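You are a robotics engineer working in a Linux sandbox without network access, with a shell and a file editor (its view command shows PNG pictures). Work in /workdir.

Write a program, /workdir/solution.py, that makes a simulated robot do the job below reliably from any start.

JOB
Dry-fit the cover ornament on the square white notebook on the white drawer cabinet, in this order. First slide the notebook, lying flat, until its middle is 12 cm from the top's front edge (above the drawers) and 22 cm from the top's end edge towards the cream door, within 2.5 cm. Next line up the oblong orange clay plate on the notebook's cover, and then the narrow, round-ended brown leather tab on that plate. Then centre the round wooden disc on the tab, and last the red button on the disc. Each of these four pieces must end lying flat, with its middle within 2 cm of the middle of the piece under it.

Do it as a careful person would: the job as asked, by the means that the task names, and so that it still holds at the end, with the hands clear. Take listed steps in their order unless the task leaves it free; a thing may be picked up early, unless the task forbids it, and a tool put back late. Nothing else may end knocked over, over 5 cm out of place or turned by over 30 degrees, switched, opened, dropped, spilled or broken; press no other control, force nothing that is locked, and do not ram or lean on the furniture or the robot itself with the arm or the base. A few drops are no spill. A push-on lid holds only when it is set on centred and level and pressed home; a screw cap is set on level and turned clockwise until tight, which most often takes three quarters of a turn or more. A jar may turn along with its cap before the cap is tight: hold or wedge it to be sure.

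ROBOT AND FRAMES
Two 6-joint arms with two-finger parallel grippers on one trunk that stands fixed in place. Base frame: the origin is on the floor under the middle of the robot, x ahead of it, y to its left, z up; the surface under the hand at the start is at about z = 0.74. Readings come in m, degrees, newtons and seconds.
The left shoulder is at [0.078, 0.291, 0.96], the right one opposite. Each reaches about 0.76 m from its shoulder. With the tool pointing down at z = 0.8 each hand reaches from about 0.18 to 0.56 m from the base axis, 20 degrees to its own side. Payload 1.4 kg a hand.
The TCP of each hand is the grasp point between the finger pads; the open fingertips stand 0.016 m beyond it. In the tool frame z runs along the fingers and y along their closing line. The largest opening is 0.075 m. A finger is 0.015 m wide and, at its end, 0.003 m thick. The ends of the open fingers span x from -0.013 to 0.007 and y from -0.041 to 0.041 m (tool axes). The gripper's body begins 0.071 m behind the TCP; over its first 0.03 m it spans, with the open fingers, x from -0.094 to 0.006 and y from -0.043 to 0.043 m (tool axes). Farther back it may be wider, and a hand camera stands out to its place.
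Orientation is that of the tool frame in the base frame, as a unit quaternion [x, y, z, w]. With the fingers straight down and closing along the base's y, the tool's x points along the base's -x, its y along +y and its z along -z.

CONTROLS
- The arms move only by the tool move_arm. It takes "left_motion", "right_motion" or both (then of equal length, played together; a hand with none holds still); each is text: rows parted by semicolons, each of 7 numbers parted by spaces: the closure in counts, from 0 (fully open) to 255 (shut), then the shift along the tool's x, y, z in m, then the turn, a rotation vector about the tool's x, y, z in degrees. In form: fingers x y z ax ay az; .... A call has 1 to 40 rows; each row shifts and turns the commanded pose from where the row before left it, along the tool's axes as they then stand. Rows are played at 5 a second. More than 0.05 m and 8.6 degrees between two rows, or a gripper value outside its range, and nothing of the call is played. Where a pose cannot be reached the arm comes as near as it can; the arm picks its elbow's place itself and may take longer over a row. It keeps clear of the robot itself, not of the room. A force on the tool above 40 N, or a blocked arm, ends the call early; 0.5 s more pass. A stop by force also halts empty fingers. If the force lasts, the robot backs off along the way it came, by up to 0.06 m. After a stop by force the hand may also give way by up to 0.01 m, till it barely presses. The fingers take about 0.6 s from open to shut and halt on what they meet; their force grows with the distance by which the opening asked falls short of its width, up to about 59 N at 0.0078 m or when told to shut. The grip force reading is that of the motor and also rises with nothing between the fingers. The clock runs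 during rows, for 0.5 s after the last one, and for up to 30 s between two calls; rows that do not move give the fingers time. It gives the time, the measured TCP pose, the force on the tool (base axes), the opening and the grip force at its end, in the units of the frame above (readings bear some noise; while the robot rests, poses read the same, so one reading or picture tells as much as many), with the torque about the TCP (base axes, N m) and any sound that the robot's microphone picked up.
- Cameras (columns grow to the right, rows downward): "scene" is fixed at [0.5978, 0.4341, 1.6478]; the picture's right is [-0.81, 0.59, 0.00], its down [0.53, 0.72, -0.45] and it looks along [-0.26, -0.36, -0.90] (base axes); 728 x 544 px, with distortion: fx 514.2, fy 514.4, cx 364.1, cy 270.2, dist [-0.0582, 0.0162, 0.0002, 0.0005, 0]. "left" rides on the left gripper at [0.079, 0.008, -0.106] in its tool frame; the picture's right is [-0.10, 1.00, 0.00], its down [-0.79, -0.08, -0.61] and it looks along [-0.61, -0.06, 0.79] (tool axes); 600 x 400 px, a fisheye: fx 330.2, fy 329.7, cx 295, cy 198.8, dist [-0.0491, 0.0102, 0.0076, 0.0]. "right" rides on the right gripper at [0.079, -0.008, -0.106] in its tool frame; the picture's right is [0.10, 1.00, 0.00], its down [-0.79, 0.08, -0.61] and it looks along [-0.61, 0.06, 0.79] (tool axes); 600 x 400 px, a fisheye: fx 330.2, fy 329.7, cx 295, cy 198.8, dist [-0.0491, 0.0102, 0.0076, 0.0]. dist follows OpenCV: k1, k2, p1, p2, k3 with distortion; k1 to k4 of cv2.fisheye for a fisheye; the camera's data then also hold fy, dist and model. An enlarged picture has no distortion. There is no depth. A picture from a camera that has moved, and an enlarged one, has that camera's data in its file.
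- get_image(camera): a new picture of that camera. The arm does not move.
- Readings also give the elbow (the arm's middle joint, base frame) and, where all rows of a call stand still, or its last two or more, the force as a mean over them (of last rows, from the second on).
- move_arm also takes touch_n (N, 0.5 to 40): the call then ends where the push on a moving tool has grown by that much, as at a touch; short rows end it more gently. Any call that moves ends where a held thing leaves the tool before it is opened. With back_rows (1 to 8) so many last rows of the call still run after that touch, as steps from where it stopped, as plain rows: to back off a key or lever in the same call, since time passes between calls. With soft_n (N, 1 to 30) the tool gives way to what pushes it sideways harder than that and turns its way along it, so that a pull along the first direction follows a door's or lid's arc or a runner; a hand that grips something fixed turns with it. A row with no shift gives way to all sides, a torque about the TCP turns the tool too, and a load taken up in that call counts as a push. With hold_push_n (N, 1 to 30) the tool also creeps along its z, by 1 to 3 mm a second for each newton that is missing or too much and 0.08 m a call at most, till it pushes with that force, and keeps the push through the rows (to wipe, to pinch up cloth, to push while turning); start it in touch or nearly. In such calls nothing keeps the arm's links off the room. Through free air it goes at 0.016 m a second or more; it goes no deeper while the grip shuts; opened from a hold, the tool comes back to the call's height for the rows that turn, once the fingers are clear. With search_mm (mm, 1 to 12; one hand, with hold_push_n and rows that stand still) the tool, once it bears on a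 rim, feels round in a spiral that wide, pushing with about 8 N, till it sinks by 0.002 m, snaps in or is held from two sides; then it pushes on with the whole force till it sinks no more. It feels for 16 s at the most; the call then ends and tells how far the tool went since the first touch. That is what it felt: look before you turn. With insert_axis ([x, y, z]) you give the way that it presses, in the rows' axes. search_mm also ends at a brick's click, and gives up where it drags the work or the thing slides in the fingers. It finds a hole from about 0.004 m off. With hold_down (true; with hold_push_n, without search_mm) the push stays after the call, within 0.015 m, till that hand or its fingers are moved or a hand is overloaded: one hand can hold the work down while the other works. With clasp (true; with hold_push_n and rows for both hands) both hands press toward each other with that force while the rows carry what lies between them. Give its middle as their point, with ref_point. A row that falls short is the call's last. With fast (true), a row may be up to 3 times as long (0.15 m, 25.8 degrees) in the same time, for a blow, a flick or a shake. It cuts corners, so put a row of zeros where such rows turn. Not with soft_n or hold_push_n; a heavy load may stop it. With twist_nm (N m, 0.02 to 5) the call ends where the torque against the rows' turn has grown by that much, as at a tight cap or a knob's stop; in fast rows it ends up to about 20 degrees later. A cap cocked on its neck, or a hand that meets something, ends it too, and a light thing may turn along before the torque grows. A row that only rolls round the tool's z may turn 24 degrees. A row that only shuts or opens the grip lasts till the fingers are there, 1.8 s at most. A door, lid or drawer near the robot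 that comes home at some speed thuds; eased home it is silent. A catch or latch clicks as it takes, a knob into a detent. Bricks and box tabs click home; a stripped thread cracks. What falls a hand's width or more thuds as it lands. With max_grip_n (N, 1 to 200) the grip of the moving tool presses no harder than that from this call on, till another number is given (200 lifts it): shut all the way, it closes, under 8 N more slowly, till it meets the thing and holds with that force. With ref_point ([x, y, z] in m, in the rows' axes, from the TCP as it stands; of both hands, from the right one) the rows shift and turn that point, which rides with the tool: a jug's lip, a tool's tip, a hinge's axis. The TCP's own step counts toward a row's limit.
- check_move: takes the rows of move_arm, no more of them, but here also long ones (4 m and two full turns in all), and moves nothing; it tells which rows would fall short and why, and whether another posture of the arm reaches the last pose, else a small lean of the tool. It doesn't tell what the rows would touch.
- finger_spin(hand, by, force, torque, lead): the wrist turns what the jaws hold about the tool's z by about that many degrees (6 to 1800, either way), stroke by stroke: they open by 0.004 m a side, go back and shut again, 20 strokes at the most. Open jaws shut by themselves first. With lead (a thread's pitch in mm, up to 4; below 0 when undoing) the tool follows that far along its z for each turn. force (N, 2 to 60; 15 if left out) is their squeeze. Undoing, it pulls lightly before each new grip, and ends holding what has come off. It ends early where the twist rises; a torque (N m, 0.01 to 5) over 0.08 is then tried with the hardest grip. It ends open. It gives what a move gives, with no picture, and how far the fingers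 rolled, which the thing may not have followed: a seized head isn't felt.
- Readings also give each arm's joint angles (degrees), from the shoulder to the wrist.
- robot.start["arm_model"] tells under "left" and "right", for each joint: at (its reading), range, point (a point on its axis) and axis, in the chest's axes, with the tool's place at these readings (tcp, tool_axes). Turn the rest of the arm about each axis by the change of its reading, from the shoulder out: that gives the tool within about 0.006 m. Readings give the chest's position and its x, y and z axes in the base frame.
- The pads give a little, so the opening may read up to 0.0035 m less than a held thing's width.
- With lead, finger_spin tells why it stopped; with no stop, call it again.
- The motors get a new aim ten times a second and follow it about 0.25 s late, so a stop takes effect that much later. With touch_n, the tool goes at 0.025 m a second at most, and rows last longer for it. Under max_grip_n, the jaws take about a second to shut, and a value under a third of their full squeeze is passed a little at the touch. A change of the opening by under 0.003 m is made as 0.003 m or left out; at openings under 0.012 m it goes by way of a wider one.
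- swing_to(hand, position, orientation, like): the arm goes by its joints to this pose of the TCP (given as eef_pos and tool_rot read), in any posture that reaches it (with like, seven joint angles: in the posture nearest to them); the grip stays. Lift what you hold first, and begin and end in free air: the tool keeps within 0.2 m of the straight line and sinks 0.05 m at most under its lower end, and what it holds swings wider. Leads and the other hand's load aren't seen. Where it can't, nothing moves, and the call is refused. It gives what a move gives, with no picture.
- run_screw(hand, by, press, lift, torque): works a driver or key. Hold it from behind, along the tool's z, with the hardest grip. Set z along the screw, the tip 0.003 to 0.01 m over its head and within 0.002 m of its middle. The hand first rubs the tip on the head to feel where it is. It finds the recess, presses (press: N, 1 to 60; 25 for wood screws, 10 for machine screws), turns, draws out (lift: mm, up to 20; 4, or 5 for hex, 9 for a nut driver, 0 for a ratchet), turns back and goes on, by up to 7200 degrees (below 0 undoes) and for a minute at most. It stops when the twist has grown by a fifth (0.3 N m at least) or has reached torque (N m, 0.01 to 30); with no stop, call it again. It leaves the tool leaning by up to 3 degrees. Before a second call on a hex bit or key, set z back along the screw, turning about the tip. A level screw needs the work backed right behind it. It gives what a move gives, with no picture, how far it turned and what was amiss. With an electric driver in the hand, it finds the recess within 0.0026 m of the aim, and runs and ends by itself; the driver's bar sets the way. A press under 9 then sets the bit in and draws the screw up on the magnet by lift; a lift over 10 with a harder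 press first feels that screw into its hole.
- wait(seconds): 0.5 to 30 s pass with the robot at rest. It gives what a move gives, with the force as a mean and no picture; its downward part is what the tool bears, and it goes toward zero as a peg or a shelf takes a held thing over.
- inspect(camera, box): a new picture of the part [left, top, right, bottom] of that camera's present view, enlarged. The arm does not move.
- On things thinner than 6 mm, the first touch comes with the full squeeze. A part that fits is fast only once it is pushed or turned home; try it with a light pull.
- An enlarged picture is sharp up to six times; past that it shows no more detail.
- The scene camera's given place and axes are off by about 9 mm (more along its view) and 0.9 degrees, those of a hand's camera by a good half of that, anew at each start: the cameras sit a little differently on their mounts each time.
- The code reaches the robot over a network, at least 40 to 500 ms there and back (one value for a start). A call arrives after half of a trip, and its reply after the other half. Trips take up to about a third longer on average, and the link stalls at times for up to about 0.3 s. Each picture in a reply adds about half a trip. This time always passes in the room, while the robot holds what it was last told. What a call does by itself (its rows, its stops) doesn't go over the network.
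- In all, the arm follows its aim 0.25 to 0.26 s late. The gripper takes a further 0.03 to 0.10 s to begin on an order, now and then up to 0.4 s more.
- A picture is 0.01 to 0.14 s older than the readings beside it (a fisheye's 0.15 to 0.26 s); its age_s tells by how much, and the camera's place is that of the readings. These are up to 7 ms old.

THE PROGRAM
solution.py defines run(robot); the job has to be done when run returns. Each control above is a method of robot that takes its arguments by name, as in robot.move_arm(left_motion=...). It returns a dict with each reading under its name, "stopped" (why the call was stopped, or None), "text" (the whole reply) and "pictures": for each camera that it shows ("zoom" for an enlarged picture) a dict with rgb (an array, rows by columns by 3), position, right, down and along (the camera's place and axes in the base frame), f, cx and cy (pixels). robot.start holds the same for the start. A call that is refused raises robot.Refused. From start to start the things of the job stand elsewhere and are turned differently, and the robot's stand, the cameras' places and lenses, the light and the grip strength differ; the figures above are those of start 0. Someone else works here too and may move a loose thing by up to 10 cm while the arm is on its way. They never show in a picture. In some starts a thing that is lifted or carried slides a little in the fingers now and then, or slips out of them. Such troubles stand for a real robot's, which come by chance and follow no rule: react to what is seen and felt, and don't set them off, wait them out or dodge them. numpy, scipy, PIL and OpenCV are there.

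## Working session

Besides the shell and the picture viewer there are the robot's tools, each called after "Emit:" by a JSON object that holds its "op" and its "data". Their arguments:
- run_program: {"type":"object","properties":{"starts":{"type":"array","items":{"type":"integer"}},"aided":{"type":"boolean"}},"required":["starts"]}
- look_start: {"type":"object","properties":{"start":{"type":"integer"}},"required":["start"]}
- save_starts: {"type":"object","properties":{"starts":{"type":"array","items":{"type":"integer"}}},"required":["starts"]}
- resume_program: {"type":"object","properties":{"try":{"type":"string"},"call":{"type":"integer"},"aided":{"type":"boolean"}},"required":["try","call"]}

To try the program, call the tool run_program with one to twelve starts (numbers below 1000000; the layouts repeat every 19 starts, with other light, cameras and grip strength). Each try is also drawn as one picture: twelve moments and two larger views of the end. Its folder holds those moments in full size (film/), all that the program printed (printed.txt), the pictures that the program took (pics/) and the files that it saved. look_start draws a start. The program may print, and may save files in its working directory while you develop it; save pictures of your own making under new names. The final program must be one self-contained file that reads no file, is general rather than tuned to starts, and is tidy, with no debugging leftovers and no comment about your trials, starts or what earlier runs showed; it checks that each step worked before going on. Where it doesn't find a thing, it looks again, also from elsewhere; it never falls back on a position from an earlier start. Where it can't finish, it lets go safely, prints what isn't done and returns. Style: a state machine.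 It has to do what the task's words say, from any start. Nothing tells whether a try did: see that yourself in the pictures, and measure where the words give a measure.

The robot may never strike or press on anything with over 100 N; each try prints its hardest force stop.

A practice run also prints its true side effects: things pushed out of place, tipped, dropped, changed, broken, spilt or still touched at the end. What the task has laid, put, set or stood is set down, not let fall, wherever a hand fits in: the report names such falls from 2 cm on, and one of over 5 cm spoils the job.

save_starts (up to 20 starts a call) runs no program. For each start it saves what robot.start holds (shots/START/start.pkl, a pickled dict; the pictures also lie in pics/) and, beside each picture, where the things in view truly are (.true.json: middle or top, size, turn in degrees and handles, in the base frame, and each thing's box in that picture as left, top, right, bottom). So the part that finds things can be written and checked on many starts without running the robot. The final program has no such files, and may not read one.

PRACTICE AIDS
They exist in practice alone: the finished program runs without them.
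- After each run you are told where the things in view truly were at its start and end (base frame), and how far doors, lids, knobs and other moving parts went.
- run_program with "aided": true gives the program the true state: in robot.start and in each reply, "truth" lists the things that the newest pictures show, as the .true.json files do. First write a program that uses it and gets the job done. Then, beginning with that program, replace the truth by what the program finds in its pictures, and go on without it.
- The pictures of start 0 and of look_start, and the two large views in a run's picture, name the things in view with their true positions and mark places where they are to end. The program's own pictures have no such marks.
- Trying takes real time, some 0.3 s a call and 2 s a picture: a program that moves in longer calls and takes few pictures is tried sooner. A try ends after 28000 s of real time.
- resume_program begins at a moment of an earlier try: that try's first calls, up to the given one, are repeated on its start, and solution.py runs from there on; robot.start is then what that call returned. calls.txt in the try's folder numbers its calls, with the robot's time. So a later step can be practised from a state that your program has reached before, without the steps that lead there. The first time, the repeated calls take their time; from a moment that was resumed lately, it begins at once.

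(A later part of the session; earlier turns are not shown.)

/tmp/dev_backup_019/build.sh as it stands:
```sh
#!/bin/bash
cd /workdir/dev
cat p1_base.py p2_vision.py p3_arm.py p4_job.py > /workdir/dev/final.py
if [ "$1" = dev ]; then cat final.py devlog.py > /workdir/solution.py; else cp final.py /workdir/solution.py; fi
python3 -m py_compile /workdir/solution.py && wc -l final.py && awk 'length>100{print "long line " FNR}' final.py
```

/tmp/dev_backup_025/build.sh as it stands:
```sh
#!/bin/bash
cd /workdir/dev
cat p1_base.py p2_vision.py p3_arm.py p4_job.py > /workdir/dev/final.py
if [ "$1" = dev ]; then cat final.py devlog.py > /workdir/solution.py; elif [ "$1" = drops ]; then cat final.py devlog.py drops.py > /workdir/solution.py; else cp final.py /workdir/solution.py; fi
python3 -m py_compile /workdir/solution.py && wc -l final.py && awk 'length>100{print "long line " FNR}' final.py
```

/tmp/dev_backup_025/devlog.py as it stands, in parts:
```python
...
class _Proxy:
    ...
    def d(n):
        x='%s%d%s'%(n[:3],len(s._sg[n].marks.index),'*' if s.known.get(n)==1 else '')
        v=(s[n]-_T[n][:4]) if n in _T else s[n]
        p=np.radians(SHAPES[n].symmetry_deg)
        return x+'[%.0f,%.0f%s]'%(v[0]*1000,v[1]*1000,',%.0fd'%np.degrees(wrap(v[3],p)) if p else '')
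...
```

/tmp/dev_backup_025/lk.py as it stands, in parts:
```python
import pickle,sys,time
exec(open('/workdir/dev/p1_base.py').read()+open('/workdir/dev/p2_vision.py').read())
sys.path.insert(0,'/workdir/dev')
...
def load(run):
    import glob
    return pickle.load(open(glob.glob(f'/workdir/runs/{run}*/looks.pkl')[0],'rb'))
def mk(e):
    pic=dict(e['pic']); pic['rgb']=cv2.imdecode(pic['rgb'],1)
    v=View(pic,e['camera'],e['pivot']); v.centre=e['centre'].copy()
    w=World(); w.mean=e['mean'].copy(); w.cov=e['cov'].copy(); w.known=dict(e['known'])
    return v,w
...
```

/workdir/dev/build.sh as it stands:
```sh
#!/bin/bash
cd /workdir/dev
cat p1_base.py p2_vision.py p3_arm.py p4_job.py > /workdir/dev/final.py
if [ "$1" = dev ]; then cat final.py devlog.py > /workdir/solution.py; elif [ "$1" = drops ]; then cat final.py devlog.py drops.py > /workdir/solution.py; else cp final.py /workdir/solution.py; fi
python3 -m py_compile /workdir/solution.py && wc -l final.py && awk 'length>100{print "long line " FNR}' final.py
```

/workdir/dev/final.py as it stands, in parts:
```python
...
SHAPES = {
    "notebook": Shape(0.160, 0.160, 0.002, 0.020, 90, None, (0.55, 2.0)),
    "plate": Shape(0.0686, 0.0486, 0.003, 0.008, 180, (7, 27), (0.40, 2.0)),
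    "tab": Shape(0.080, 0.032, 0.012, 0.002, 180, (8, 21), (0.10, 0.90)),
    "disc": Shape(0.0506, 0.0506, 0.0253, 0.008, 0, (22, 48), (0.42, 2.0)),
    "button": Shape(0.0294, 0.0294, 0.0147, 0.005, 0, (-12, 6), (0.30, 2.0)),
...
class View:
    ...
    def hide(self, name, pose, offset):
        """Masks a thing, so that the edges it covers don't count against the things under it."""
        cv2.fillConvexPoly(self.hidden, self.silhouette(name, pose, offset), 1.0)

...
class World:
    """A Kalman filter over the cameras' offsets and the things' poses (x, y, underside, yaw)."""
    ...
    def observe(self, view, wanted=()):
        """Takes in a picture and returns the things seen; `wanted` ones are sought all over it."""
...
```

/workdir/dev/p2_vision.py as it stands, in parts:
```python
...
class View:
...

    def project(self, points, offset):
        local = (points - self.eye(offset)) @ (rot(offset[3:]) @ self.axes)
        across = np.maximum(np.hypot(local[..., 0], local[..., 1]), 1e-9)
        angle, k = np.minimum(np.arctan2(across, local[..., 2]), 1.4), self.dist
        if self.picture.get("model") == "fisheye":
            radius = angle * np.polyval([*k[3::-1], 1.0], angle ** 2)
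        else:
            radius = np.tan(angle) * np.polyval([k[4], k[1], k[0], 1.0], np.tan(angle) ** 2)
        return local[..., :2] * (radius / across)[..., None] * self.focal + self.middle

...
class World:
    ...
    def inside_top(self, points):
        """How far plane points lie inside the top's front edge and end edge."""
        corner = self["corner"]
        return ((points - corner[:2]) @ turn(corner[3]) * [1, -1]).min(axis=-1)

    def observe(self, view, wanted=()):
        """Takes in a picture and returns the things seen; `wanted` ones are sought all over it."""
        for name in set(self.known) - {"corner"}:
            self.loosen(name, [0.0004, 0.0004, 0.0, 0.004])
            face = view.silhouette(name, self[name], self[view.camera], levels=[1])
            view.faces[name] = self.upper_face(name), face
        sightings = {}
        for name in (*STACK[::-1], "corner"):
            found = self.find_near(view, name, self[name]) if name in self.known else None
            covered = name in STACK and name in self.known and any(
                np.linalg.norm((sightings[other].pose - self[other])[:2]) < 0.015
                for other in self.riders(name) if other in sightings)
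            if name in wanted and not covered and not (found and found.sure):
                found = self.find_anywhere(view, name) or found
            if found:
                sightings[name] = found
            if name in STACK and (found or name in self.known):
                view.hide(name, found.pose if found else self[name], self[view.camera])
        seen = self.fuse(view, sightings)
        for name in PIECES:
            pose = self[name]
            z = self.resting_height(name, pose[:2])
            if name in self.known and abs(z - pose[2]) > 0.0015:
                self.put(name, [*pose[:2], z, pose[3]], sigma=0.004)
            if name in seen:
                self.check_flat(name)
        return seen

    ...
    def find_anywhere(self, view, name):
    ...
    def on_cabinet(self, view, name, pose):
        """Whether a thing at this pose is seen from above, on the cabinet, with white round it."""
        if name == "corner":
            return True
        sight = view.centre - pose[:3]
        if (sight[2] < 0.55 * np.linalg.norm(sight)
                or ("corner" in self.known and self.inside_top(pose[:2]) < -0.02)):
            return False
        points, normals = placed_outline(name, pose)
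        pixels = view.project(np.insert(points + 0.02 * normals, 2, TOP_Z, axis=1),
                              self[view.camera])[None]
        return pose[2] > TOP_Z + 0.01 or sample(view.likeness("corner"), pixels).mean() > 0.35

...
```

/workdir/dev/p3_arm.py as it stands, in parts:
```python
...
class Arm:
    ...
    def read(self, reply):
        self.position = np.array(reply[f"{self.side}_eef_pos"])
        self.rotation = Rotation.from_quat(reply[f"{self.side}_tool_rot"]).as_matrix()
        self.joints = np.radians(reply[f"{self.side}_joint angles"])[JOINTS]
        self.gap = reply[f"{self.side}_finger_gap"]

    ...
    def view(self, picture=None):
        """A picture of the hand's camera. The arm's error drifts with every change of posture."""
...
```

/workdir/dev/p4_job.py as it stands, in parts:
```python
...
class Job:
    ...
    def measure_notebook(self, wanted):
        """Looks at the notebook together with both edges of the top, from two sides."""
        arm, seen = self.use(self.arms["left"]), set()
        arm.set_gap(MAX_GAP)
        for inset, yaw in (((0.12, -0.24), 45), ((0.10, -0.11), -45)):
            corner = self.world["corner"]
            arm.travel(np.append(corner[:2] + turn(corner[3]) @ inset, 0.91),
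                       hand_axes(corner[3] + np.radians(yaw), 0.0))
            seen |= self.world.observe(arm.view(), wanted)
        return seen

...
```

View /tmp/m0.png

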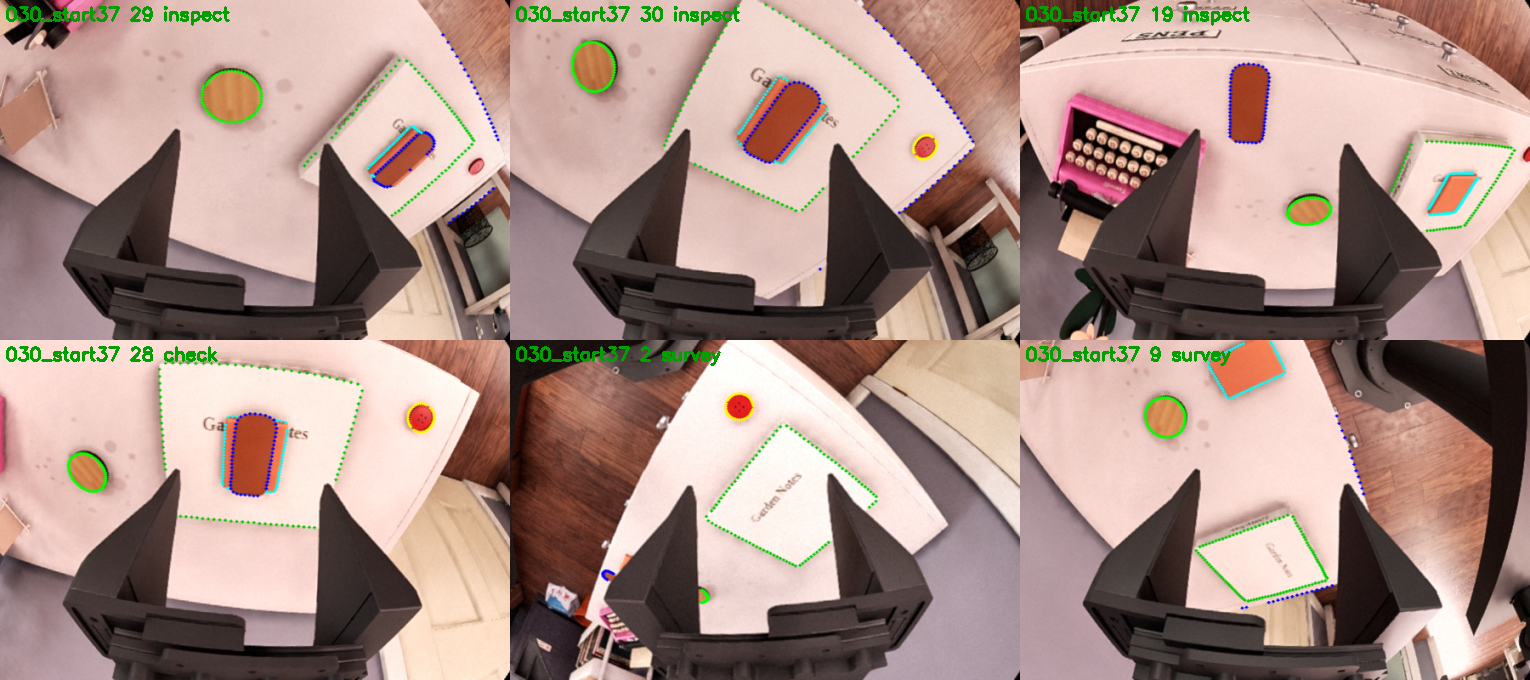

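```bash
cd /workdir/dev && cat devlog.py | head -80; cat > resets.py <<'EOF'
from lk import *
import glob,collections,multiprocessing as mp
cv2.setNumThreads(1)
_f=World.fuse
def f2(s,v,sg): s._sg=sg; return _f(s,v,sg)
World.fuse=f2
def one(d):
    L=pickle.load(open(d,'rb')); out=[]; run=d.split('/')[-2]
    for i,e in enumerate(L):
        v,w=mk(e); before=dict(w.known); m0=w.mean.copy()
        if e['held']:
            n,p=e['held']; v.hide(n,p,w[v.camera])
        r=w.observe(v,e['wanted'])
        for n,f in w._sg.items():
            s=v.centre-f.pose[:3]; el=np.degrees(np.arcsin(s[2]/np.linalg.norm(s)))
            kind='drop' if n not in r else 'new' if n not in before else 'reset' if w.known.get(n)==1 and before[n]>=1 and w.known[n]!=before[n]+1 else 'ok'
            out.append((run,i,e['state'],v.camera,n,kind,n in e['wanted'],bool(f.sure),el,np.linalg.norm((w[n]-m0[w.slot[n]])[:2])*1000,before.get(n,0)))
        if 'corner' not in w._sg: out.append((run,i,e['state'],v.camera,'corner','none','corner' in e['wanted'],False,0,0,before.get('corner',0)))
    return out
if __name__=='__main__':
    ds=sorted(sum((glob.glob(f'/workdir/runs/{a}*/looks.pkl') for a in sys.argv[1:]),[]))
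    with mp.Pool(2) as p: R=sum(p.map(one,ds,1),[])
    pickle.dump(R,open('/tmp/resets.pkl','wb'))
    for r in R:
        if r[5]=='reset': print('%s:%d %s %s %s %s wanted=%d sure=%d el=%.0f moved=%.0f n=%d'%r)
EOF
time python3 resets.py 019 020 028 029 030 > /tmp/resets.txt; wc -l /tmp/resets.txt; grep -v 030_start37 /tmp/resets.txt | sort -k4,4 -k6,6 | cut -c1-110
```

```text
# ======================= development wrapper =======================
import pickle as _pk, time as _tm, traceback as _tb
np.set_printoptions(precision=1, suppress=True, linewidth=220)
_NM={'notebook':'notebook','slab':'plate','tab':'tab','blank':'disc','button':'button'}
_LOG=[]; _TXT=[]; _T={}
def _say(*a): _TXT.append(' '.join(str(x) for x in a))
def _truth(tr):
    for t in tr or []:
        n=t['name'].split()[-1]
        if n in _NM and 'centre' in t: _T[_NM[n]]=np.array([*t['centre'][:2],t['foot_top_z'][0],np.radians(t['yaw']),t.get('tilt',0)])
        if t['name']=='side cabinet top': _T['corner']=np.array([t['top'][0]-.2175,t['top'][1]+.38,.74,0,0])
class _Proxy:
    def __init__(s,r): s._r=r; s.start=r.start; s.Refused=r.Refused; s.n=0; s.job=None; _truth(r.start.get('truth'))
    def __getattr__(s,name):
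        f=getattr(s._r,name)
        def g(**kw):
            r=f(**kw); s.n+=1; _truth(r.get('truth'))
            if name=='move_arm':
                h='left' if 'left_motion' in kw else 'right'; s.last=r
                if r['stopped']: _say('   STOPPED',r['stopped']); print('stopped:',r['stopped'][:80])
                if 'sound' in r['text'].lower() or 'thud' in r['text'].lower(): _say('   TEXT',r['text'][-200:])
            return r
        return g
_send=Arm.send
def _send2(s,*a,**k):
    r=_send(s,*a,**k)
    import sys
    fr=sys._getframe(1); nm=[]
    while fr and len(nm)<3 and fr.f_code.co_name not in('run','_st'): nm.append(fr.f_code.co_name); fr=fr.f_back
    _say('     mv',s.robot.n,s.side[0],'<'.join(nm),'tip',s.tip*1000,'lag',(s.position-s.aim[0])*1000,np.degrees(rotvec(s.rotation@s.aim[1].T)),'gap %.1f'%(s.gap*1000),'F',s.robot.last[s.side+'_contact_force'])
    return r
Arm.send=_send2
_fuse=World.fuse
def _fuse2(s,view,sg):
    s._sg=sg; s._before=dict(s.known); return _fuse(s,view,sg)
World.fuse=_fuse2
_obs=World.observe
def _obs2(s,view,wanted=()):
    job=s._job
    e=dict(pic={k:(cv2.imencode('.png',v)[1] if k=='rgb' else v) for k,v in view.picture.items()},camera=view.camera,centre=view.centre.copy(),pivot=view.pivot.copy(),mean=s.mean.copy(),cov=s.cov.copy(),known=dict(s.known),wanted=list(wanted),truth=dict(_T),
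           held=(job.subject,job.carried_pose()) if job.hold is not None else None,n=job.robot.n,state=job._state)
    t0=_tm.time(); r=_obs(s,view,wanted)
    e.update(seen={n:(f.pose,f.marks.pixels) for n,f in s._sg.items() if n in r},after=s.mean.copy(),known_after=dict(s.known)); _LOG.append(e)
    def d(n):
        x='%s%d%s'%(n[:3],len(s._sg[n].marks.index),'*' if s.known.get(n)==1 else '')
        v=(s[n]-_T[n][:4]) if n in _T else s[n]
        p=np.radians(SHAPES[n].symmetry_deg)
        return x+'[%.0f,%.0f%s]'%(v[0]*1000,v[1]*1000,',%.0fd'%np.degrees(wrap(v[3],p)) if p else '')
    o=s[view.camera]
    _say('  LOOK',len(_LOG)-1,'call',job.robot.n,view.camera,'%.1fs'%(_tm.time()-t0),' '.join(d(n) for n in SHAPES if n in r),'| drop',[n for n in s._sg if n not in r],'missed',[n for n in wanted if n not in r],'off',o[:3]*1000,np.degrees(o[3:]),
         'hold %s %.0f'%(job.hold[0]*1000,np.degrees(job.hold[1])) if job.hold is not None else '')
    return r
World.observe=_obs2
_fl=World.find_leaning
def _fl2(s,views):
    b=dict(s.known); _fl(s,views)
    for n in set(s.known)-set(b): _say('  LEANING',n,s.leaning[n],(s[n][:2]-s['notebook'][:2])*1000,s[n][:3]*1000,'%.0fd'%np.degrees(s[n][3]),'true',_T[n][:3]*1000 if n in _T else '','%.0fd tilt %.0f'%(np.degrees(_T[n][3]),_T[n][4]) if n in _T else '')
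World.find_leaning=_fl2
def run(robot):
    for c in SIDES:
        if c not in robot.start.setdefault('pictures',{}): robot.start['pictures'][c]=robot.get_image(camera=c)['pictures'][c]
    p=_Proxy(robot); job=Job(p); job.world._job=job; seq=[]
    def wrapstate(name):
        f=getattr(job,name)
        def _st():
            job._state=name; pl=job.plan
            _say('STATE',name,job.subject,'spot',None if job.spot is None else job.spot*1000,'' if not pl else '%s tilt %.0f yaw %.0f->%.0f gap %.0f off %s'%(pl.arm.side,*np.degrees([pl.tilt,pl.yaw,pl.end_yaw]),pl.gap*1000,pl.offset*1000),('true %s tilt %.0f'%((_T[job.subject][:3]-[*_T['notebook'][:2],.74])*1000,_T[job.subject][4]) if job.subject in _T and 'notebook' in _T and name in('slide','approach','give_up') else ''))
            if name not in('choose','check','carry','inspect','grasp'): seq.append(name[:3]+(':'+job.subject[:3] if name in('slide','approach') else ''))
            return f()
        setattr(job,name,_st)
    for st in State:
        if st is not State.END: wrapstate(st.name.lower())
    try: job.run()
    except Exception: print(_tb.format_exc()); _say(_tb.format_exc())
    finally:
        print(' '.join(seq),'| calls',p.n,'looks',len(_LOG))
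        for a in job.arms.values(): _say('mounts',a.side,[len(r) for r in a.finger_rays.values()],None if a.mount is None else a.mount*1000)
        _say('final',{n:(job.world[n][:2]*1000) for n in SHAPES},'truth',{n:v[:2]*1000 for n,v in _T.items()})
49 /tmp/resets.txt
030_start36:6 check left button reset wanted=0 sure=1 el=54 moved=27 n=5
029_start30:26 inspect right notebook reset wanted=0 sure=1 el=37 moved=19 n=13
029_start30:35 inspect left notebook reset wanted=0 sure=1 el=42 moved=6 n=7
019_start15:43 finish left notebook reset wanted=1 sure=1 el=60 moved=3 n=41
029_start30:13 check left notebook reset wanted=1 sure=1 el=58 moved=6 n=12
029_start30:27 inspect right notebook reset wanted=1 sure=1 el=64 moved=20 n=1
028_start22:11 approach right plate reset wanted=1 sure=1 el=36 moved=62 n=7
029_start28:11 check left plate reset wanted=1 sure=1 el=69 moved=70 n=8
020_start20:19 check right tab reset wanted=1 sure=1 el=58 moved=35 n=1
028_start24:19 approach right tab reset wanted=1 sure=1 el=34 moved=59 n=13
real	4m50.155s
user	9m9.591s
sys	0m2.789s
```

```bash
cd /workdir/dev && grep 030_start37 /tmp/resets.txt | sort -k4,4 -k6,6 | cut -c1-110; python3 - <<'EOF'
import pickle,collections,numpy as np
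R=pickle.load(open('/tmp/resets.pkl','rb'))
C=collections.Counter()
for r in R:
    if r[4]=='corner': C[(r[2],r[3],r[5],r[6],r[7])]+=1
for k,v in sorted(C.items()): print(k,v)
print([ (r[0],r[1],r[5]) for r in R if r[4]=='corner' and r[2]=='finish' and r[5]!='ok'])
print(np.percentile([r[8] for r in R if r[4]=='corner' and r[2]=='finish' and r[5]=='ok'],[0,10,40,60,90,100]))
print(np.percentile([r[8] for r in R if r[4]=='notebook' and r[2]=='carry' and r[5]=='ok'],[0,10,40,60,90,100]))
EOF
```

```text
030_start37:29 inspect right corner reset wanted=0 sure=1 el=26 moved=35 n=4
030_start37:30 inspect right corner reset wanted=0 sure=1 el=36 moved=36 n=1
030_start37:31 inspect right corner reset wanted=0 sure=1 el=25 moved=35 n=1
030_start37:32 inspect right corner reset wanted=0 sure=1 el=37 moved=35 n=1
030_start37:33 inspect right corner reset wanted=0 sure=1 el=25 moved=31 n=1
030_start37:34 inspect right corner reset wanted=0 sure=1 el=36 moved=32 n=1
030_start37:35 inspect right corner reset wanted=0 sure=1 el=25 moved=25 n=1
030_start37:36 inspect right corner reset wanted=0 sure=1 el=36 moved=25 n=1
030_start37:37 inspect right corner reset wanted=0 sure=1 el=25 moved=33 n=1
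030_start37:38 inspect right corner reset wanted=0 sure=1 el=37 moved=33 n=1
030_start37:39 inspect right corner reset wanted=0 sure=1 el=25 moved=33 n=1
030_start37:40 inspect right corner reset wanted=0 sure=1 el=38 moved=33 n=1
030_start37:41 inspect right corner reset wanted=0 sure=1 el=25 moved=27 n=1
030_start37:42 inspect right corner reset wanted=0 sure=1 el=37 moved=28 n=1
030_start37:43 inspect right corner reset wanted=0 sure=1 el=25 moved=30 n=1
030_start37:44 inspect right corner reset wanted=0 sure=1 el=36 moved=30 n=1
030_start37:45 inspect right corner reset wanted=0 sure=1 el=25 moved=33 n=1
030_start37:46 inspect right corner reset wanted=0 sure=1 el=37 moved=33 n=1
030_start37:47 inspect right corner reset wanted=0 sure=1 el=25 moved=27 n=1
030_start37:48 inspect right corner reset wanted=0 sure=1 el=36 moved=28 n=1
030_start37:49 inspect right corner reset wanted=0 sure=1 el=25 moved=28 n=1
030_start37:50 inspect right corner reset wanted=0 sure=1 el=37 moved=28 n=1
030_start37:19 inspect right notebook reset wanted=0 sure=1 el=35 moved=11 n=18
030_start37:29 inspect right notebook reset wanted=0 sure=1 el=44 moved=5 n=6
030_start37:33 inspect right notebook reset wanted=0 sure=1 el=43 moved=6 n=2
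030_start37:35 inspect right notebook reset wanted=0 sure=1 el=42 moved=6 n=1
030_start37:41 inspect right notebook reset wanted=0 sure=1 el=42 moved=6 n=3
030_start37:47 inspect right notebook reset wanted=0 sure=1 el=42 moved=6 n=5
030_start37:49 inspect right notebook reset wanted=0 sure=1 el=42 moved=5 n=1
030_start37:22 check right notebook reset wanted=1 sure=1 el=48 moved=10 n=2
030_start37:30 inspect right notebook reset wanted=1 sure=1 el=61 moved=5 n=1
030_start37:34 inspect right notebook reset wanted=1 sure=1 el=61 moved=6 n=1
030_start37:36 inspect right notebook reset wanted=1 sure=1 el=61 moved=6 n=1
030_start37:42 inspect right notebook reset wanted=1 sure=1 el=61 moved=6 n=1
030_start37:48 inspect right notebook reset wanted=1 sure=1 el=61 moved=6 n=1
030_start37:50 inspect right notebook reset wanted=1 sure=1 el=61 moved=5 n=1
030_start37:25 carry right plate reset wanted=1 sure=1 el=50 moved=1 n=8
030_start37:51 inspect right tab reset wanted=0 sure=1 el=39 moved=6 n=18
030_start37:55 carry right tab reset wanted=1 sure=1 el=45 moved=10 n=4
('approach', 'left', 'none', False, False) 31
('approach', 'left', 'ok', False, False) 1
('approach', 'left', 'ok', False, True) 1
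('approach', 'right', 'none', False, False) 107
('approach', 'right', 'ok', False, False) 1
('carry', 'left', 'drop', False, False) 1
('carry', 'left', 'none', False, False) 51
('carry', 'left', 'ok', False, False) 22
('carry', 'right', 'none', False, False) 150
('carry', 'right', 'ok', False, False) 19
('carry', 'right', 'ok', False, True) 56
('check', 'left', 'none', False, False) 9
('check', 'left', 'ok', False, False) 50
('check', 'left', 'ok', False, True) 79
('check', 'right', 'none', False, False) 64
('check', 'right', 'ok', False, False) 2
('check', 'right', 'ok', False, True) 12
('finish', 'left', 'none', False, False) 2
('finish', 'left', 'ok', False, False) 14
('finish', 'left', 'ok', False, True) 32
('inspect', 'left', 'none', False, False) 51
('inspect', 'left', 'ok', False, False) 26
('inspect', 'left', 'ok', False, True) 1
('inspect', 'right', 'none', False, False) 66
('inspect', 'right', 'ok', False, False) 6
('inspect', 'right', 'ok', False, True) 13
('inspect', 'right', 'reset', False, True) 22
('survey', 'left', 'new', True, True) 25
('survey', 'left', 'none', False, False) 1
('survey', 'left', 'none', True, False) 18
('survey', 'left', 'ok', True, False) 12
('survey', 'left', 'ok', True, True) 7
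('survey', 'right', 'none', False, False) 2
('survey', 'right', 'none', True, False) 32
('survey', 'right', 'ok', False, True) 4
('survey', 'right', 'ok', True, False) 2
('survey', 'right', 'ok', True, True) 4
('survey', 'scene', 'none', True, False) 2
[('019_start18', 49, 'none'), ('030_start37', 66, 'none')]
[43.45671686 44.19762671 46.03549288 74.71714797 76.40881588 77.81839857]
[31.1714193  46.54562743 54.83036441 58.94470018 65.57609008 69.81875931]
```

```bash
cd /workdir/dev && cat ed.py; python3 - <<'EOF'
import re
p='/workdir/dev/p2_vision.py'; s=open(p).read()
old='''            if name in wanted and not covered and not (found and found.sure):
                found = self.find_anywhere(view, name) or found
'''
new='''            if name in wanted and not covered and not (found and found.sure):
                found = self.find_anywhere(view, name) or found
            elif found and name not in wanted and view.steepness(found.pose) < 0.75:
                found = found._replace(sure=False)  # at a low angle, other edges lie close by
'''
assert old in s; s=s.replace(old,new)
old='''        sight = view.centre - pose[:3]
        if (sight[2] < 0.55 * np.linalg.norm(sight)
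                or ("corner" in self.known and self.inside_top(pose[:2]) < -0.02)):
'''
new='''        if (view.steepness(pose) < 0.55
                or ("corner" in self.known and self.inside_top(pose[:2]) < -0.02)):
'''
assert old in s; s=s.replace(old,new)
old='''    def project(self, points, offset):
'''
new='''    def steepness(self, pose):
        """The sine of the angle at which the camera looks down on a thing."""
        return (self.centre[2] - pose[2]) / np.linalg.norm(self.centre - pose[:3])

    def project(self, points, offset):
'''
assert old in s; s=s.replace(old,new)
open(p,'w').write(s)
p='/workdir/dev/p4_job.py'; s=open(p).read()
old='''            seen |= self.world.observe(arm.view(), wanted)
'''
new='''            seen |= self.world.observe(arm.view(), ["corner", *wanted])
'''
assert old in s; s=s.replace(old,new)
open(p,'w').write(s)
EOF
cat > meas.py <<'EOF'
from lk import *
import glob,collections,multiprocessing as mp
cv2.setNumThreads(1)
_f=World.fuse
def f2(s,v,sg): s._sg=sg; return _f(s,v,sg)
World.fuse=f2
def one(d):
    L=pickle.load(open(d,'rb')); out=[]; run=d.split('/')[-2]
    for i,e in enumerate(L):
        if not (e['state']=='finish' or (e['state']=='check' and e['wanted']==['notebook'])): continue
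        v,w=mk(e); before=dict(w.known); m0=w.mean.copy()
        r=w.observe(v,['corner',*e['wanted']]); n='corner'
        f=w._sg.get(n)
        kind='none' if f is None else 'drop' if n not in r else 'reset' if w.known[n]!=before[n]+1 else 'ok'
        out.append((run,i,kind,bool(f and f.sure),round(v.steepness(w[n]),1),np.linalg.norm((w[n]-m0[w.slot[n]])[:2])*1000, np.linalg.norm((w[n]-e['after'][w.slot[n]])[:2])*1000))
    return out
if __name__=='__main__':
    ds=sorted(sum((glob.glob(f'/workdir/runs/{a}*/looks.pkl') for a in sys.argv[1:]),[]))
    with mp.Pool(2) as p: R=sum(p.map(one,ds,1),[])
    print(collections.Counter(r[2:5] for r in R))
    for r in R:
        if r[2]!='ok' or r[6]>2: print(r)
EOF
time python3 meas.py 015 016 017 018 019 020 021 022 023 028 029 030
```

```text
def edit(path, *pairs):
    s=open(path).read()
    for a,b in zip(pairs[::2],pairs[1::2]):
        assert s.count(a)==1,(s.count(a),a)
        s=s.replace(a,b)
    open(path,'w').write(s)
def between(path,a,b,new):
    s=open(path).read()
    assert s.count(a)==1,(s.count(a),a)
    i=s.index(a); j=s.index(b,i+len(a)) if b else len(s)
    open(path,'w').write(s[:i]+new+s[j:])
Counter({('ok', True, np.float64(0.7)): 119, ('ok', False, np.float64(1.0)): 65, ('ok', True, np.float64(1.0)): 45, ('ok', False, np.float64(0.9)): 10, ('none', False, np.float64(0.7)): 1, ('none', False, np.float64(1.0)): 1, ('none', False, np.float64(0.8)): 1})
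('019_start18', 49, 'none', False, np.float64(0.7), np.float64(0.18901448122680994), np.float64(0.0))
('028_start26', 5, 'none', False, np.float64(1.0), np.float64(1.4813574794077837), np.float64(0.0))
('030_start37', 66, 'none', False, np.float64(0.8), np.float64(0.19032788803665535), np.float64(0.0))
real	1m1.644s
user	2m0.474s
sys	0m1.397s
```

```bash
cd /workdir/dev && python3 - <<'EOF'
from lk import *
for run,idx in (('030_start37',[19,29,51]),('029_start30',[26,35]),('030_start36',[6])):
    L=load(run)
    for i in idx:
        e=L[i]; v,w=mk(e); m0=w.mean.copy(); r=w.observe(v,e['wanted'])
        print(run,i,sorted(r),{n:round(1000*np.linalg.norm((w[n]-m0[w.slot[n]])[:2]),1) for n in SHAPES})
EOF
time python3 bench.py 019 020
```

```text
030_start37 19 ['disc', 'plate', 'tab'] {'notebook': np.float64(0.2), 'plate': np.float64(0.8), 'tab': np.float64(1.7), 'disc': np.float64(0.9), 'button': np.float64(0.5), 'corner': np.float64(0.8)}
030_start37 29 ['disc', 'plate', 'tab'] {'notebook': np.float64(0.1), 'plate': np.float64(0.9), 'tab': np.float64(0.4), 'disc': np.float64(0.9), 'button': np.float64(0.3), 'corner': np.float64(0.3)}
030_start37 51 ['button', 'disc'] {'notebook': np.float64(0.1), 'plate': np.float64(0.2), 'tab': np.float64(0.2), 'disc': np.float64(0.5), 'button': np.float64(0.0), 'corner': np.float64(0.4)}
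029_start30 26 ['button', 'corner', 'disc', 'tab'] {'notebook': np.float64(0.1), 'plate': np.float64(0.0), 'tab': np.float64(0.2), 'disc': np.float64(0.6), 'button': np.float64(0.3), 'corner': np.float64(0.0)}
029_start30 35 ['button', 'tab'] {'notebook': np.float64(0.0), 'plate': np.float64(0.0), 'tab': np.float64(1.8), 'disc': np.float64(0.0), 'button': np.float64(0.2), 'corner': np.float64(0.0)}
030_start36 6 ['button', 'corner', 'disc', 'notebook', 'plate'] {'notebook': np.float64(59.0), 'plate': np.float64(0.1), 'tab': np.float64(0.2), 'disc': np.float64(0.2), 'button': np.float64(26.8), 'corner': np.float64(0.8)}
WRONG 1, drop not 12, drop pla 2, drop tab 13, held but ok 18, held dis ok 18, held pla MISS 1, held pla ok 20, held tab MISS 9, held tab ok 12, miss pla 5, miss tab 9, reset 1, seen but 157, seen cor 111, seen dis 208, seen not 253, seen pla 168, seen tab 159, sure 437
019_start17:0 wrong button 26
real	1m2.214s
user	1m52.251s
sys	0m0.743s
```

```bash
cd /workdir/dev && cat p3_arm.py
```

```text
# ---------------------------------------------------------------------------------------------
# Moving
# ---------------------------------------------------------------------------------------------
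JOINTS = [0, 1, 3, 4, 5, 6]  # the third joint reading is fixed on these arms
LEAST_ELBOW = np.radians(40)  # a straighter arm follows its aim badly
TRAVEL_Z = 0.88
PARKING = {"left": (0.26, 0.44, 0.93), "right": (0.28, -0.32, 0.93)}
GRIP_N = 18
STIFFNESS = np.array([90, 90, 90, 10, 10, 10])  # of the joints, in N m per radian
MOST_GIVE = 0.105  # an arm that stays farther from its aim counts as blocked
FLEX = 0.0004  # how far dragging fingertips lag behind their reading, per newton of their push
LEVER = 0.12  # weighs the hand's turns against its shifts


class Arm:
    """One arm. `tip` and `axes` are where its fingertips truly are, as far as the world knows;
    `aim` is the pose of the TCP that its motors were last told, which they trail."""

    def __init__(self, robot, world, side):
        self.robot, self.world, self.side = robot, world, side
        model, chest = robot.start["arm_model"][side], np.array(robot.start["chest axes"])
        origin = np.array(robot.start["chest position"])
        self.home = np.radians(model["at"])[JOINTS]
        self.limits = (np.radians(model["range"])[JOINTS] + [0.03, -0.03]).T
        self.limits[0, 2] = LEAST_ELBOW
        self.hinges = np.array(model["point"])[JOINTS] @ chest + origin
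        self.spindles = np.array(model["axis"])[JOINTS] @ chest
        self.spindles /= np.linalg.norm(self.spindles, axis=1, keepdims=True)
        self.home_pose = (model["tcp"] @ chest + origin,
                          rot(rotvec((model["tool_axes"] @ chest).T)))
        self.read(robot.start)
        self.aim = self.position, self.rotation
        self.closure = 0
        self.joints_at_picture = self.joints
        self.finger_rays = {-1: [], 1: []}  # from the camera to each finger's point, in tool axes
        self.mount = None  # how far the camera sits from its given place, in tool axes
        self.lead = 0.0  # how far ahead of a piece's middle the fingers have learnt to aim
        self.view(robot.start["pictures"][side])

    def read(self, reply):
        self.position = np.array(reply[f"{self.side}_eef_pos"])
        self.rotation = Rotation.from_quat(reply[f"{self.side}_tool_rot"]).as_matrix()
        self.joints = np.radians(reply[f"{self.side}_joint angles"])[JOINTS]
        self.gap = reply[f"{self.side}_finger_gap"]

    @property
    def axes(self):
        return rot(self.world[self.side][3:]) @ self.rotation

    @property
    def tip(self):
        return self.position + self.world[self.side][:3] + self.axes @ TIP

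    @property
    def yaw(self):
        return np.arctan2(-self.axes[0, 1], self.axes[1, 1])

    @property
    def lowest(self):
        """The height of the fingers' points."""
        return self.tip[2] + (APEX[0] - TIP[0]) * self.axes[2, 0]

    def as_read(self, tip, axes):
        """What the TCP reads when the fingertips truly have this pose."""
        offset = self.world[self.side]
        return tip - axes @ TIP - offset[:3], rot(-offset[3:]) @ axes

    def bearing(self, place):
        """The yaw that points from the shoulder to a place."""
        return np.arctan2(*(place[:2] - self.hinges[0, :2])[::-1])

    def forward(self, joints):
        """The TCP's position and axes at these joint angles, and how each joint moves them."""
        axes, shift, hinges, spindles = np.eye(3), np.zeros(3), [], []
        for hinge, spindle, angle in zip(self.hinges, self.spindles, joints - self.home):
            hinges.append(axes @ hinge + shift)
            spindles.append(axes @ spindle)
            axes = axes @ rot(spindle * angle)
            shift = hinges[-1] - axes @ hinge
        position = axes @ self.home_pose[0] + shift
        slope = np.hstack([np.cross(spindles, position - hinges), LEVER * np.array(spindles)]).T
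        return position, axes @ self.home_pose[1], slope

    def inverse(self, position, axes, joints):
        """The joint angles that come nearest to a pose of the TCP, and whether they reach it."""
        for _ in range(30):
            at, at_axes, slope = self.forward(joints)
            error = np.append(position - at, LEVER * rotvec(axes @ at_axes.T))
            if np.linalg.norm(error) < 0.0002:
                return joints, True
            for _ in range(2):  # the second pass leaves out the joints that are at their stops
                step = np.linalg.solve(slope.T @ slope + 2e-4 * np.eye(6), slope.T @ error)
                slope = slope * (np.clip(joints + step, *self.limits) != joints)
            joints = np.clip(joints + step * min(1, 0.4 / np.abs(step).max()), *self.limits)
        return joints, False

    def reaches(self, tip, axes):
        """Whether the arm can work at this pose, with some reach to spare."""
        joints, reached = self.inverse(*self.as_read(tip, axes), self.home)
        return reached and joints[2] > LEAST_ELBOW + np.radians(9)

    def send(self, position, axes, still=1, **options):
        """Leads the aim to a pose, through poses that the arm can take; False if it was stopped.
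        It starts and stops gently, since the soft arm swings after a jerk."""
        start, start_axes = self.aim
        twist = rotvec(axes @ start_axes.T)
        count = max(38 * np.linalg.norm(position - start) ** 0.5, 17 * np.linalg.norm(twist))
        path, joints = [self.aim], self.joints
        for phase in np.linspace(0, 2 * np.pi, int(np.clip(count, 1, 40 - still)) + 1)[1:]:
            share = (phase - np.sin(phase)) / (2 * np.pi)
            pose = start + share * (position - start), rot(share * twist) @ start_axes
            joints, reached = self.inverse(*pose, joints)
            pose = pose if reached else self.forward(joints)[:2]
            shift, swing = pose[0] - path[-1][0], rotvec(pose[1] @ path[-1][1].T)
            part = 1 / max(1, np.linalg.norm(shift) / 0.048, np.linalg.norm(swing) / 0.145)
            path.append((path[-1][0] + part * shift, rot(part * swing) @ path[-1][1]))
        rows = [[*(a.T @ (q - p)), *np.degrees(rotvec(a.T @ b))]
                for (p, a), (q, b) in zip(path, path[1:])] + [[0.0] * 6] * still
        motion = "; ".join(f"{self.closure} " + " ".join(f"{v:.5f}" for v in row) for row in rows)
        reply = self.robot.move_arm(**{f"{self.side}_motion": motion}, **options)
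        self.read(reply)
        self.aim = (self.position, self.rotation) if reply["stopped"] else path[-1]
        return not reply["stopped"]

    def nudge(self, shift, twist=(0.0, 0.0, 0.0), **options):
        """Shifts the aim of the fingertips, and turns it about them."""
        position, axes = self.aim
        turned = rot(twist) @ axes
        return self.send(position + shift + (axes - turned) @ TIP, turned, **options)

    def go(self, tip, axes, **options):
        """A move through free air."""
        arrived = self.send(*self.as_read(tip, axes), **options)
        if np.linalg.norm(self.aim[0] - self.position) > 0.03:
            self.rest()
        if np.linalg.norm(self.aim[0] - self.position) > 0.03:
            self.aim = self.position, self.rotation
        return arrived

    def rest(self):
        """Waits till the hand has stopped swinging."""
        for _ in range(5):
            before = self.position
            self.read(self.robot.wait(seconds=0.5))
            if np.linalg.norm(self.position - before) < 0.0004:
                break

    def travel(self, tip, axes):
        """Goes to a pose over the things on the cabinet: up, across and down."""
        if np.linalg.norm(tip[:2] - self.tip[:2]) > 0.05:
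            if self.tip[2] < TRAVEL_Z - 0.02:
                self.go(np.append(self.tip[:2], TRAVEL_Z), self.axes, still=0)
            if tip[2] < TRAVEL_Z - 0.02:
                self.go(np.append(tip[:2], TRAVEL_Z), axes, still=0)
        self.go(tip, axes)

    def park(self):
        if np.linalg.norm(self.tip - PARKING[self.side]) > 0.04:
            self.travel(np.array(PARKING[self.side]), hand_axes(0.0, 0.0))

    def settle(self, tip, axes):
        """Works off the joints' sag and friction near a pose."""
        for _ in range(5):
            shift, twist = tip - self.tip, rotvec(axes @ self.axes.T)
            if (np.linalg.norm(shift[:2]) < 0.0015 and -0.006 < shift[2] < 0.003
                    and np.linalg.norm(twist) < 0.015):
                return
            if not self.nudge(shift * [0.9, 0.9, 0.7], 0.7 * twist):
                return

    def lower(self, place, surface, least=-0.012):
        """Goes down over a place till the hand stops sinking; returns its height over `surface`."""
        heights, sank = [self.lowest - surface], False
        while heights[-1] > least and len(heights) < 30:
            above, aside = heights[-1], place - self.tip[:2]
            free = above > 0.005 and np.linalg.norm((self.position - self.aim[0])[:2]) < 0.01
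            steer = 0.6 if free and np.linalg.norm(aside) > 0.001 else 0.0
            moved = self.nudge([*(steer * aside), -np.clip(above / 2.5, 0.003, 0.008)])
            heights.append(self.lowest - surface)
            sank = sank or heights[0] - heights[-1] > 0.003
            steps = 2 if heights[-1] < 0.004 else 4
            stalled = len(heights) > steps and heights[-1 - steps] - heights[-1] < 0.0015
            if not moved or (stalled and sank) or self.position[2] - self.aim[0][2] > 0.028:
                break
        return heights[-1]

    def give(self, force):
        """The shift and the turn from the hand to an aim that puts this force on the fingertips."""
        at, axes, slope = self.forward(self.joints)
        torques = slope.T @ np.append(force, np.cross(axes @ TIP, force) / LEVER)
        bent, bent_axes, _ = self.forward(self.joints + torques / STIFFNESS)
        return bent - at, bent_axes @ axes.T

    def press(self, tip, axes, force):
        """Aims so that the fingertips, when at this pose, bear on a thing with this force."""
        (position, rotation), (shift, twist) = self.as_read(tip, axes), self.give(force)
        return self.send(position + shift, twist @ rotation)

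    def drag(self, shift, push):
        """Presses the fingertips down and draws them along, with a pull that grows as they lag."""
        start, axes = self.tip, self.axes
        way = np.append(shift, 0.0) / np.linalg.norm(shift)
        push = min(push, MOST_GIVE / np.linalg.norm(self.give(0.45 * way - UP)[0]))
        length, force = np.linalg.norm(shift) + FLEX * push, push * (0.3 * way - UP)
        for _ in range(20):
            done = (self.tip - start) @ way
            if done > length - 0.003 or np.linalg.norm(force[:2]) > push + 6:
                break
            ahead = np.append(start[:2], self.tip[2]) + min(done + 0.02, length) * way
            if self.press(ahead, axes, force):
                lag = (ahead - self.tip)[:2]
                force[:2] += 100 * lag + 0.4 * np.sign(lag @ way[:2]) * way[:2]
            else:
                force *= 0.8
        self.press(self.tip, axes, np.zeros(3))

    def ease(self):
        """Takes the hand just off what it rests on, so that opening fingers drag nothing along."""
        place, resting = self.tip[:2], self.lowest
        self.nudge((self.position[2] + 0.002 - self.aim[0][2]) * UP)
        for _ in range(7):
            if self.lowest > resting + 0.0014:
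                break
            self.nudge([*(0.5 * (place - self.tip[:2])), 0.002])

    def rise(self, height):
        self.nudge((height + 0.005 - self.lowest + self.position[2] - self.aim[0][2]) * UP)

    def set_gap(self, gap):
        """Opens the fingers that far; with 0 they close on what lies between them."""
        closure = int(255 * np.clip(1 - gap / MAX_GAP, 0, 1))
        if closure != self.closure:
            self.closure = closure
            self.send(*self.aim, still=4 if gap else 6, max_grip_n=GRIP_N)

    def view(self, picture=None):
        """A picture of the hand's camera. The arm's error drifts with every change of posture."""
        if picture is None:
            self.rest()
            picture = self.robot.get_image(camera=self.side)["pictures"][self.side]
        change = np.degrees(np.linalg.norm(self.joints - self.joints_at_picture))
        self.joints_at_picture = self.joints
        self.world.loosen(self.side, [min(0.0007 + 0.00005 * change, 0.004)] * 3
                          + [np.radians(min(0.25 + 0.025 * change, 2.0))] * 3)
        view = View(picture, self.side, self.position)
        if self.mount is None:
            self.world.loosen(self.side, [0.005] * 3 + [0.0] * 3)
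        if self.gap > MAX_GAP - 0.001:
            self.measure_mount(view)
        if self.mount is not None:
            view.centre += self.rotation @ self.mount
        return view

    def measure_mount(self, view):
        """Finds how the camera sits from where it sees the points of the two open fingers."""
        normal, pull = np.zeros((3, 3)), np.zeros(3)
        for sign, rays in self.finger_rays.items():
            apex = (APEX + [0.0, MAX_GAP / 2, 0.0]) * [1, sign, 1]
            expected = view.project(self.position + self.rotation @ apex, np.zeros(6))
            pixel = view.finger_point(expected)
            if pixel is not None:
                rays.append(self.rotation.T @ view.fisheye_ray(pixel))
            if rays:
                ray = np.median(rays, axis=0)
                across = np.eye(3) - np.outer(ray, ray) / (ray @ ray)
                normal += across
                pull += across @ (apex - self.rotation.T @ (view.centre - self.position))
        if all(self.finger_rays.values()):
            self.mount = np.linalg.solve(normal, pull)
```

```bash
cd /workdir/dev && ./build.sh dev && cp -r /workdir/dev /tmp/dev_backup_031
```

```text
1527 final.py
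```

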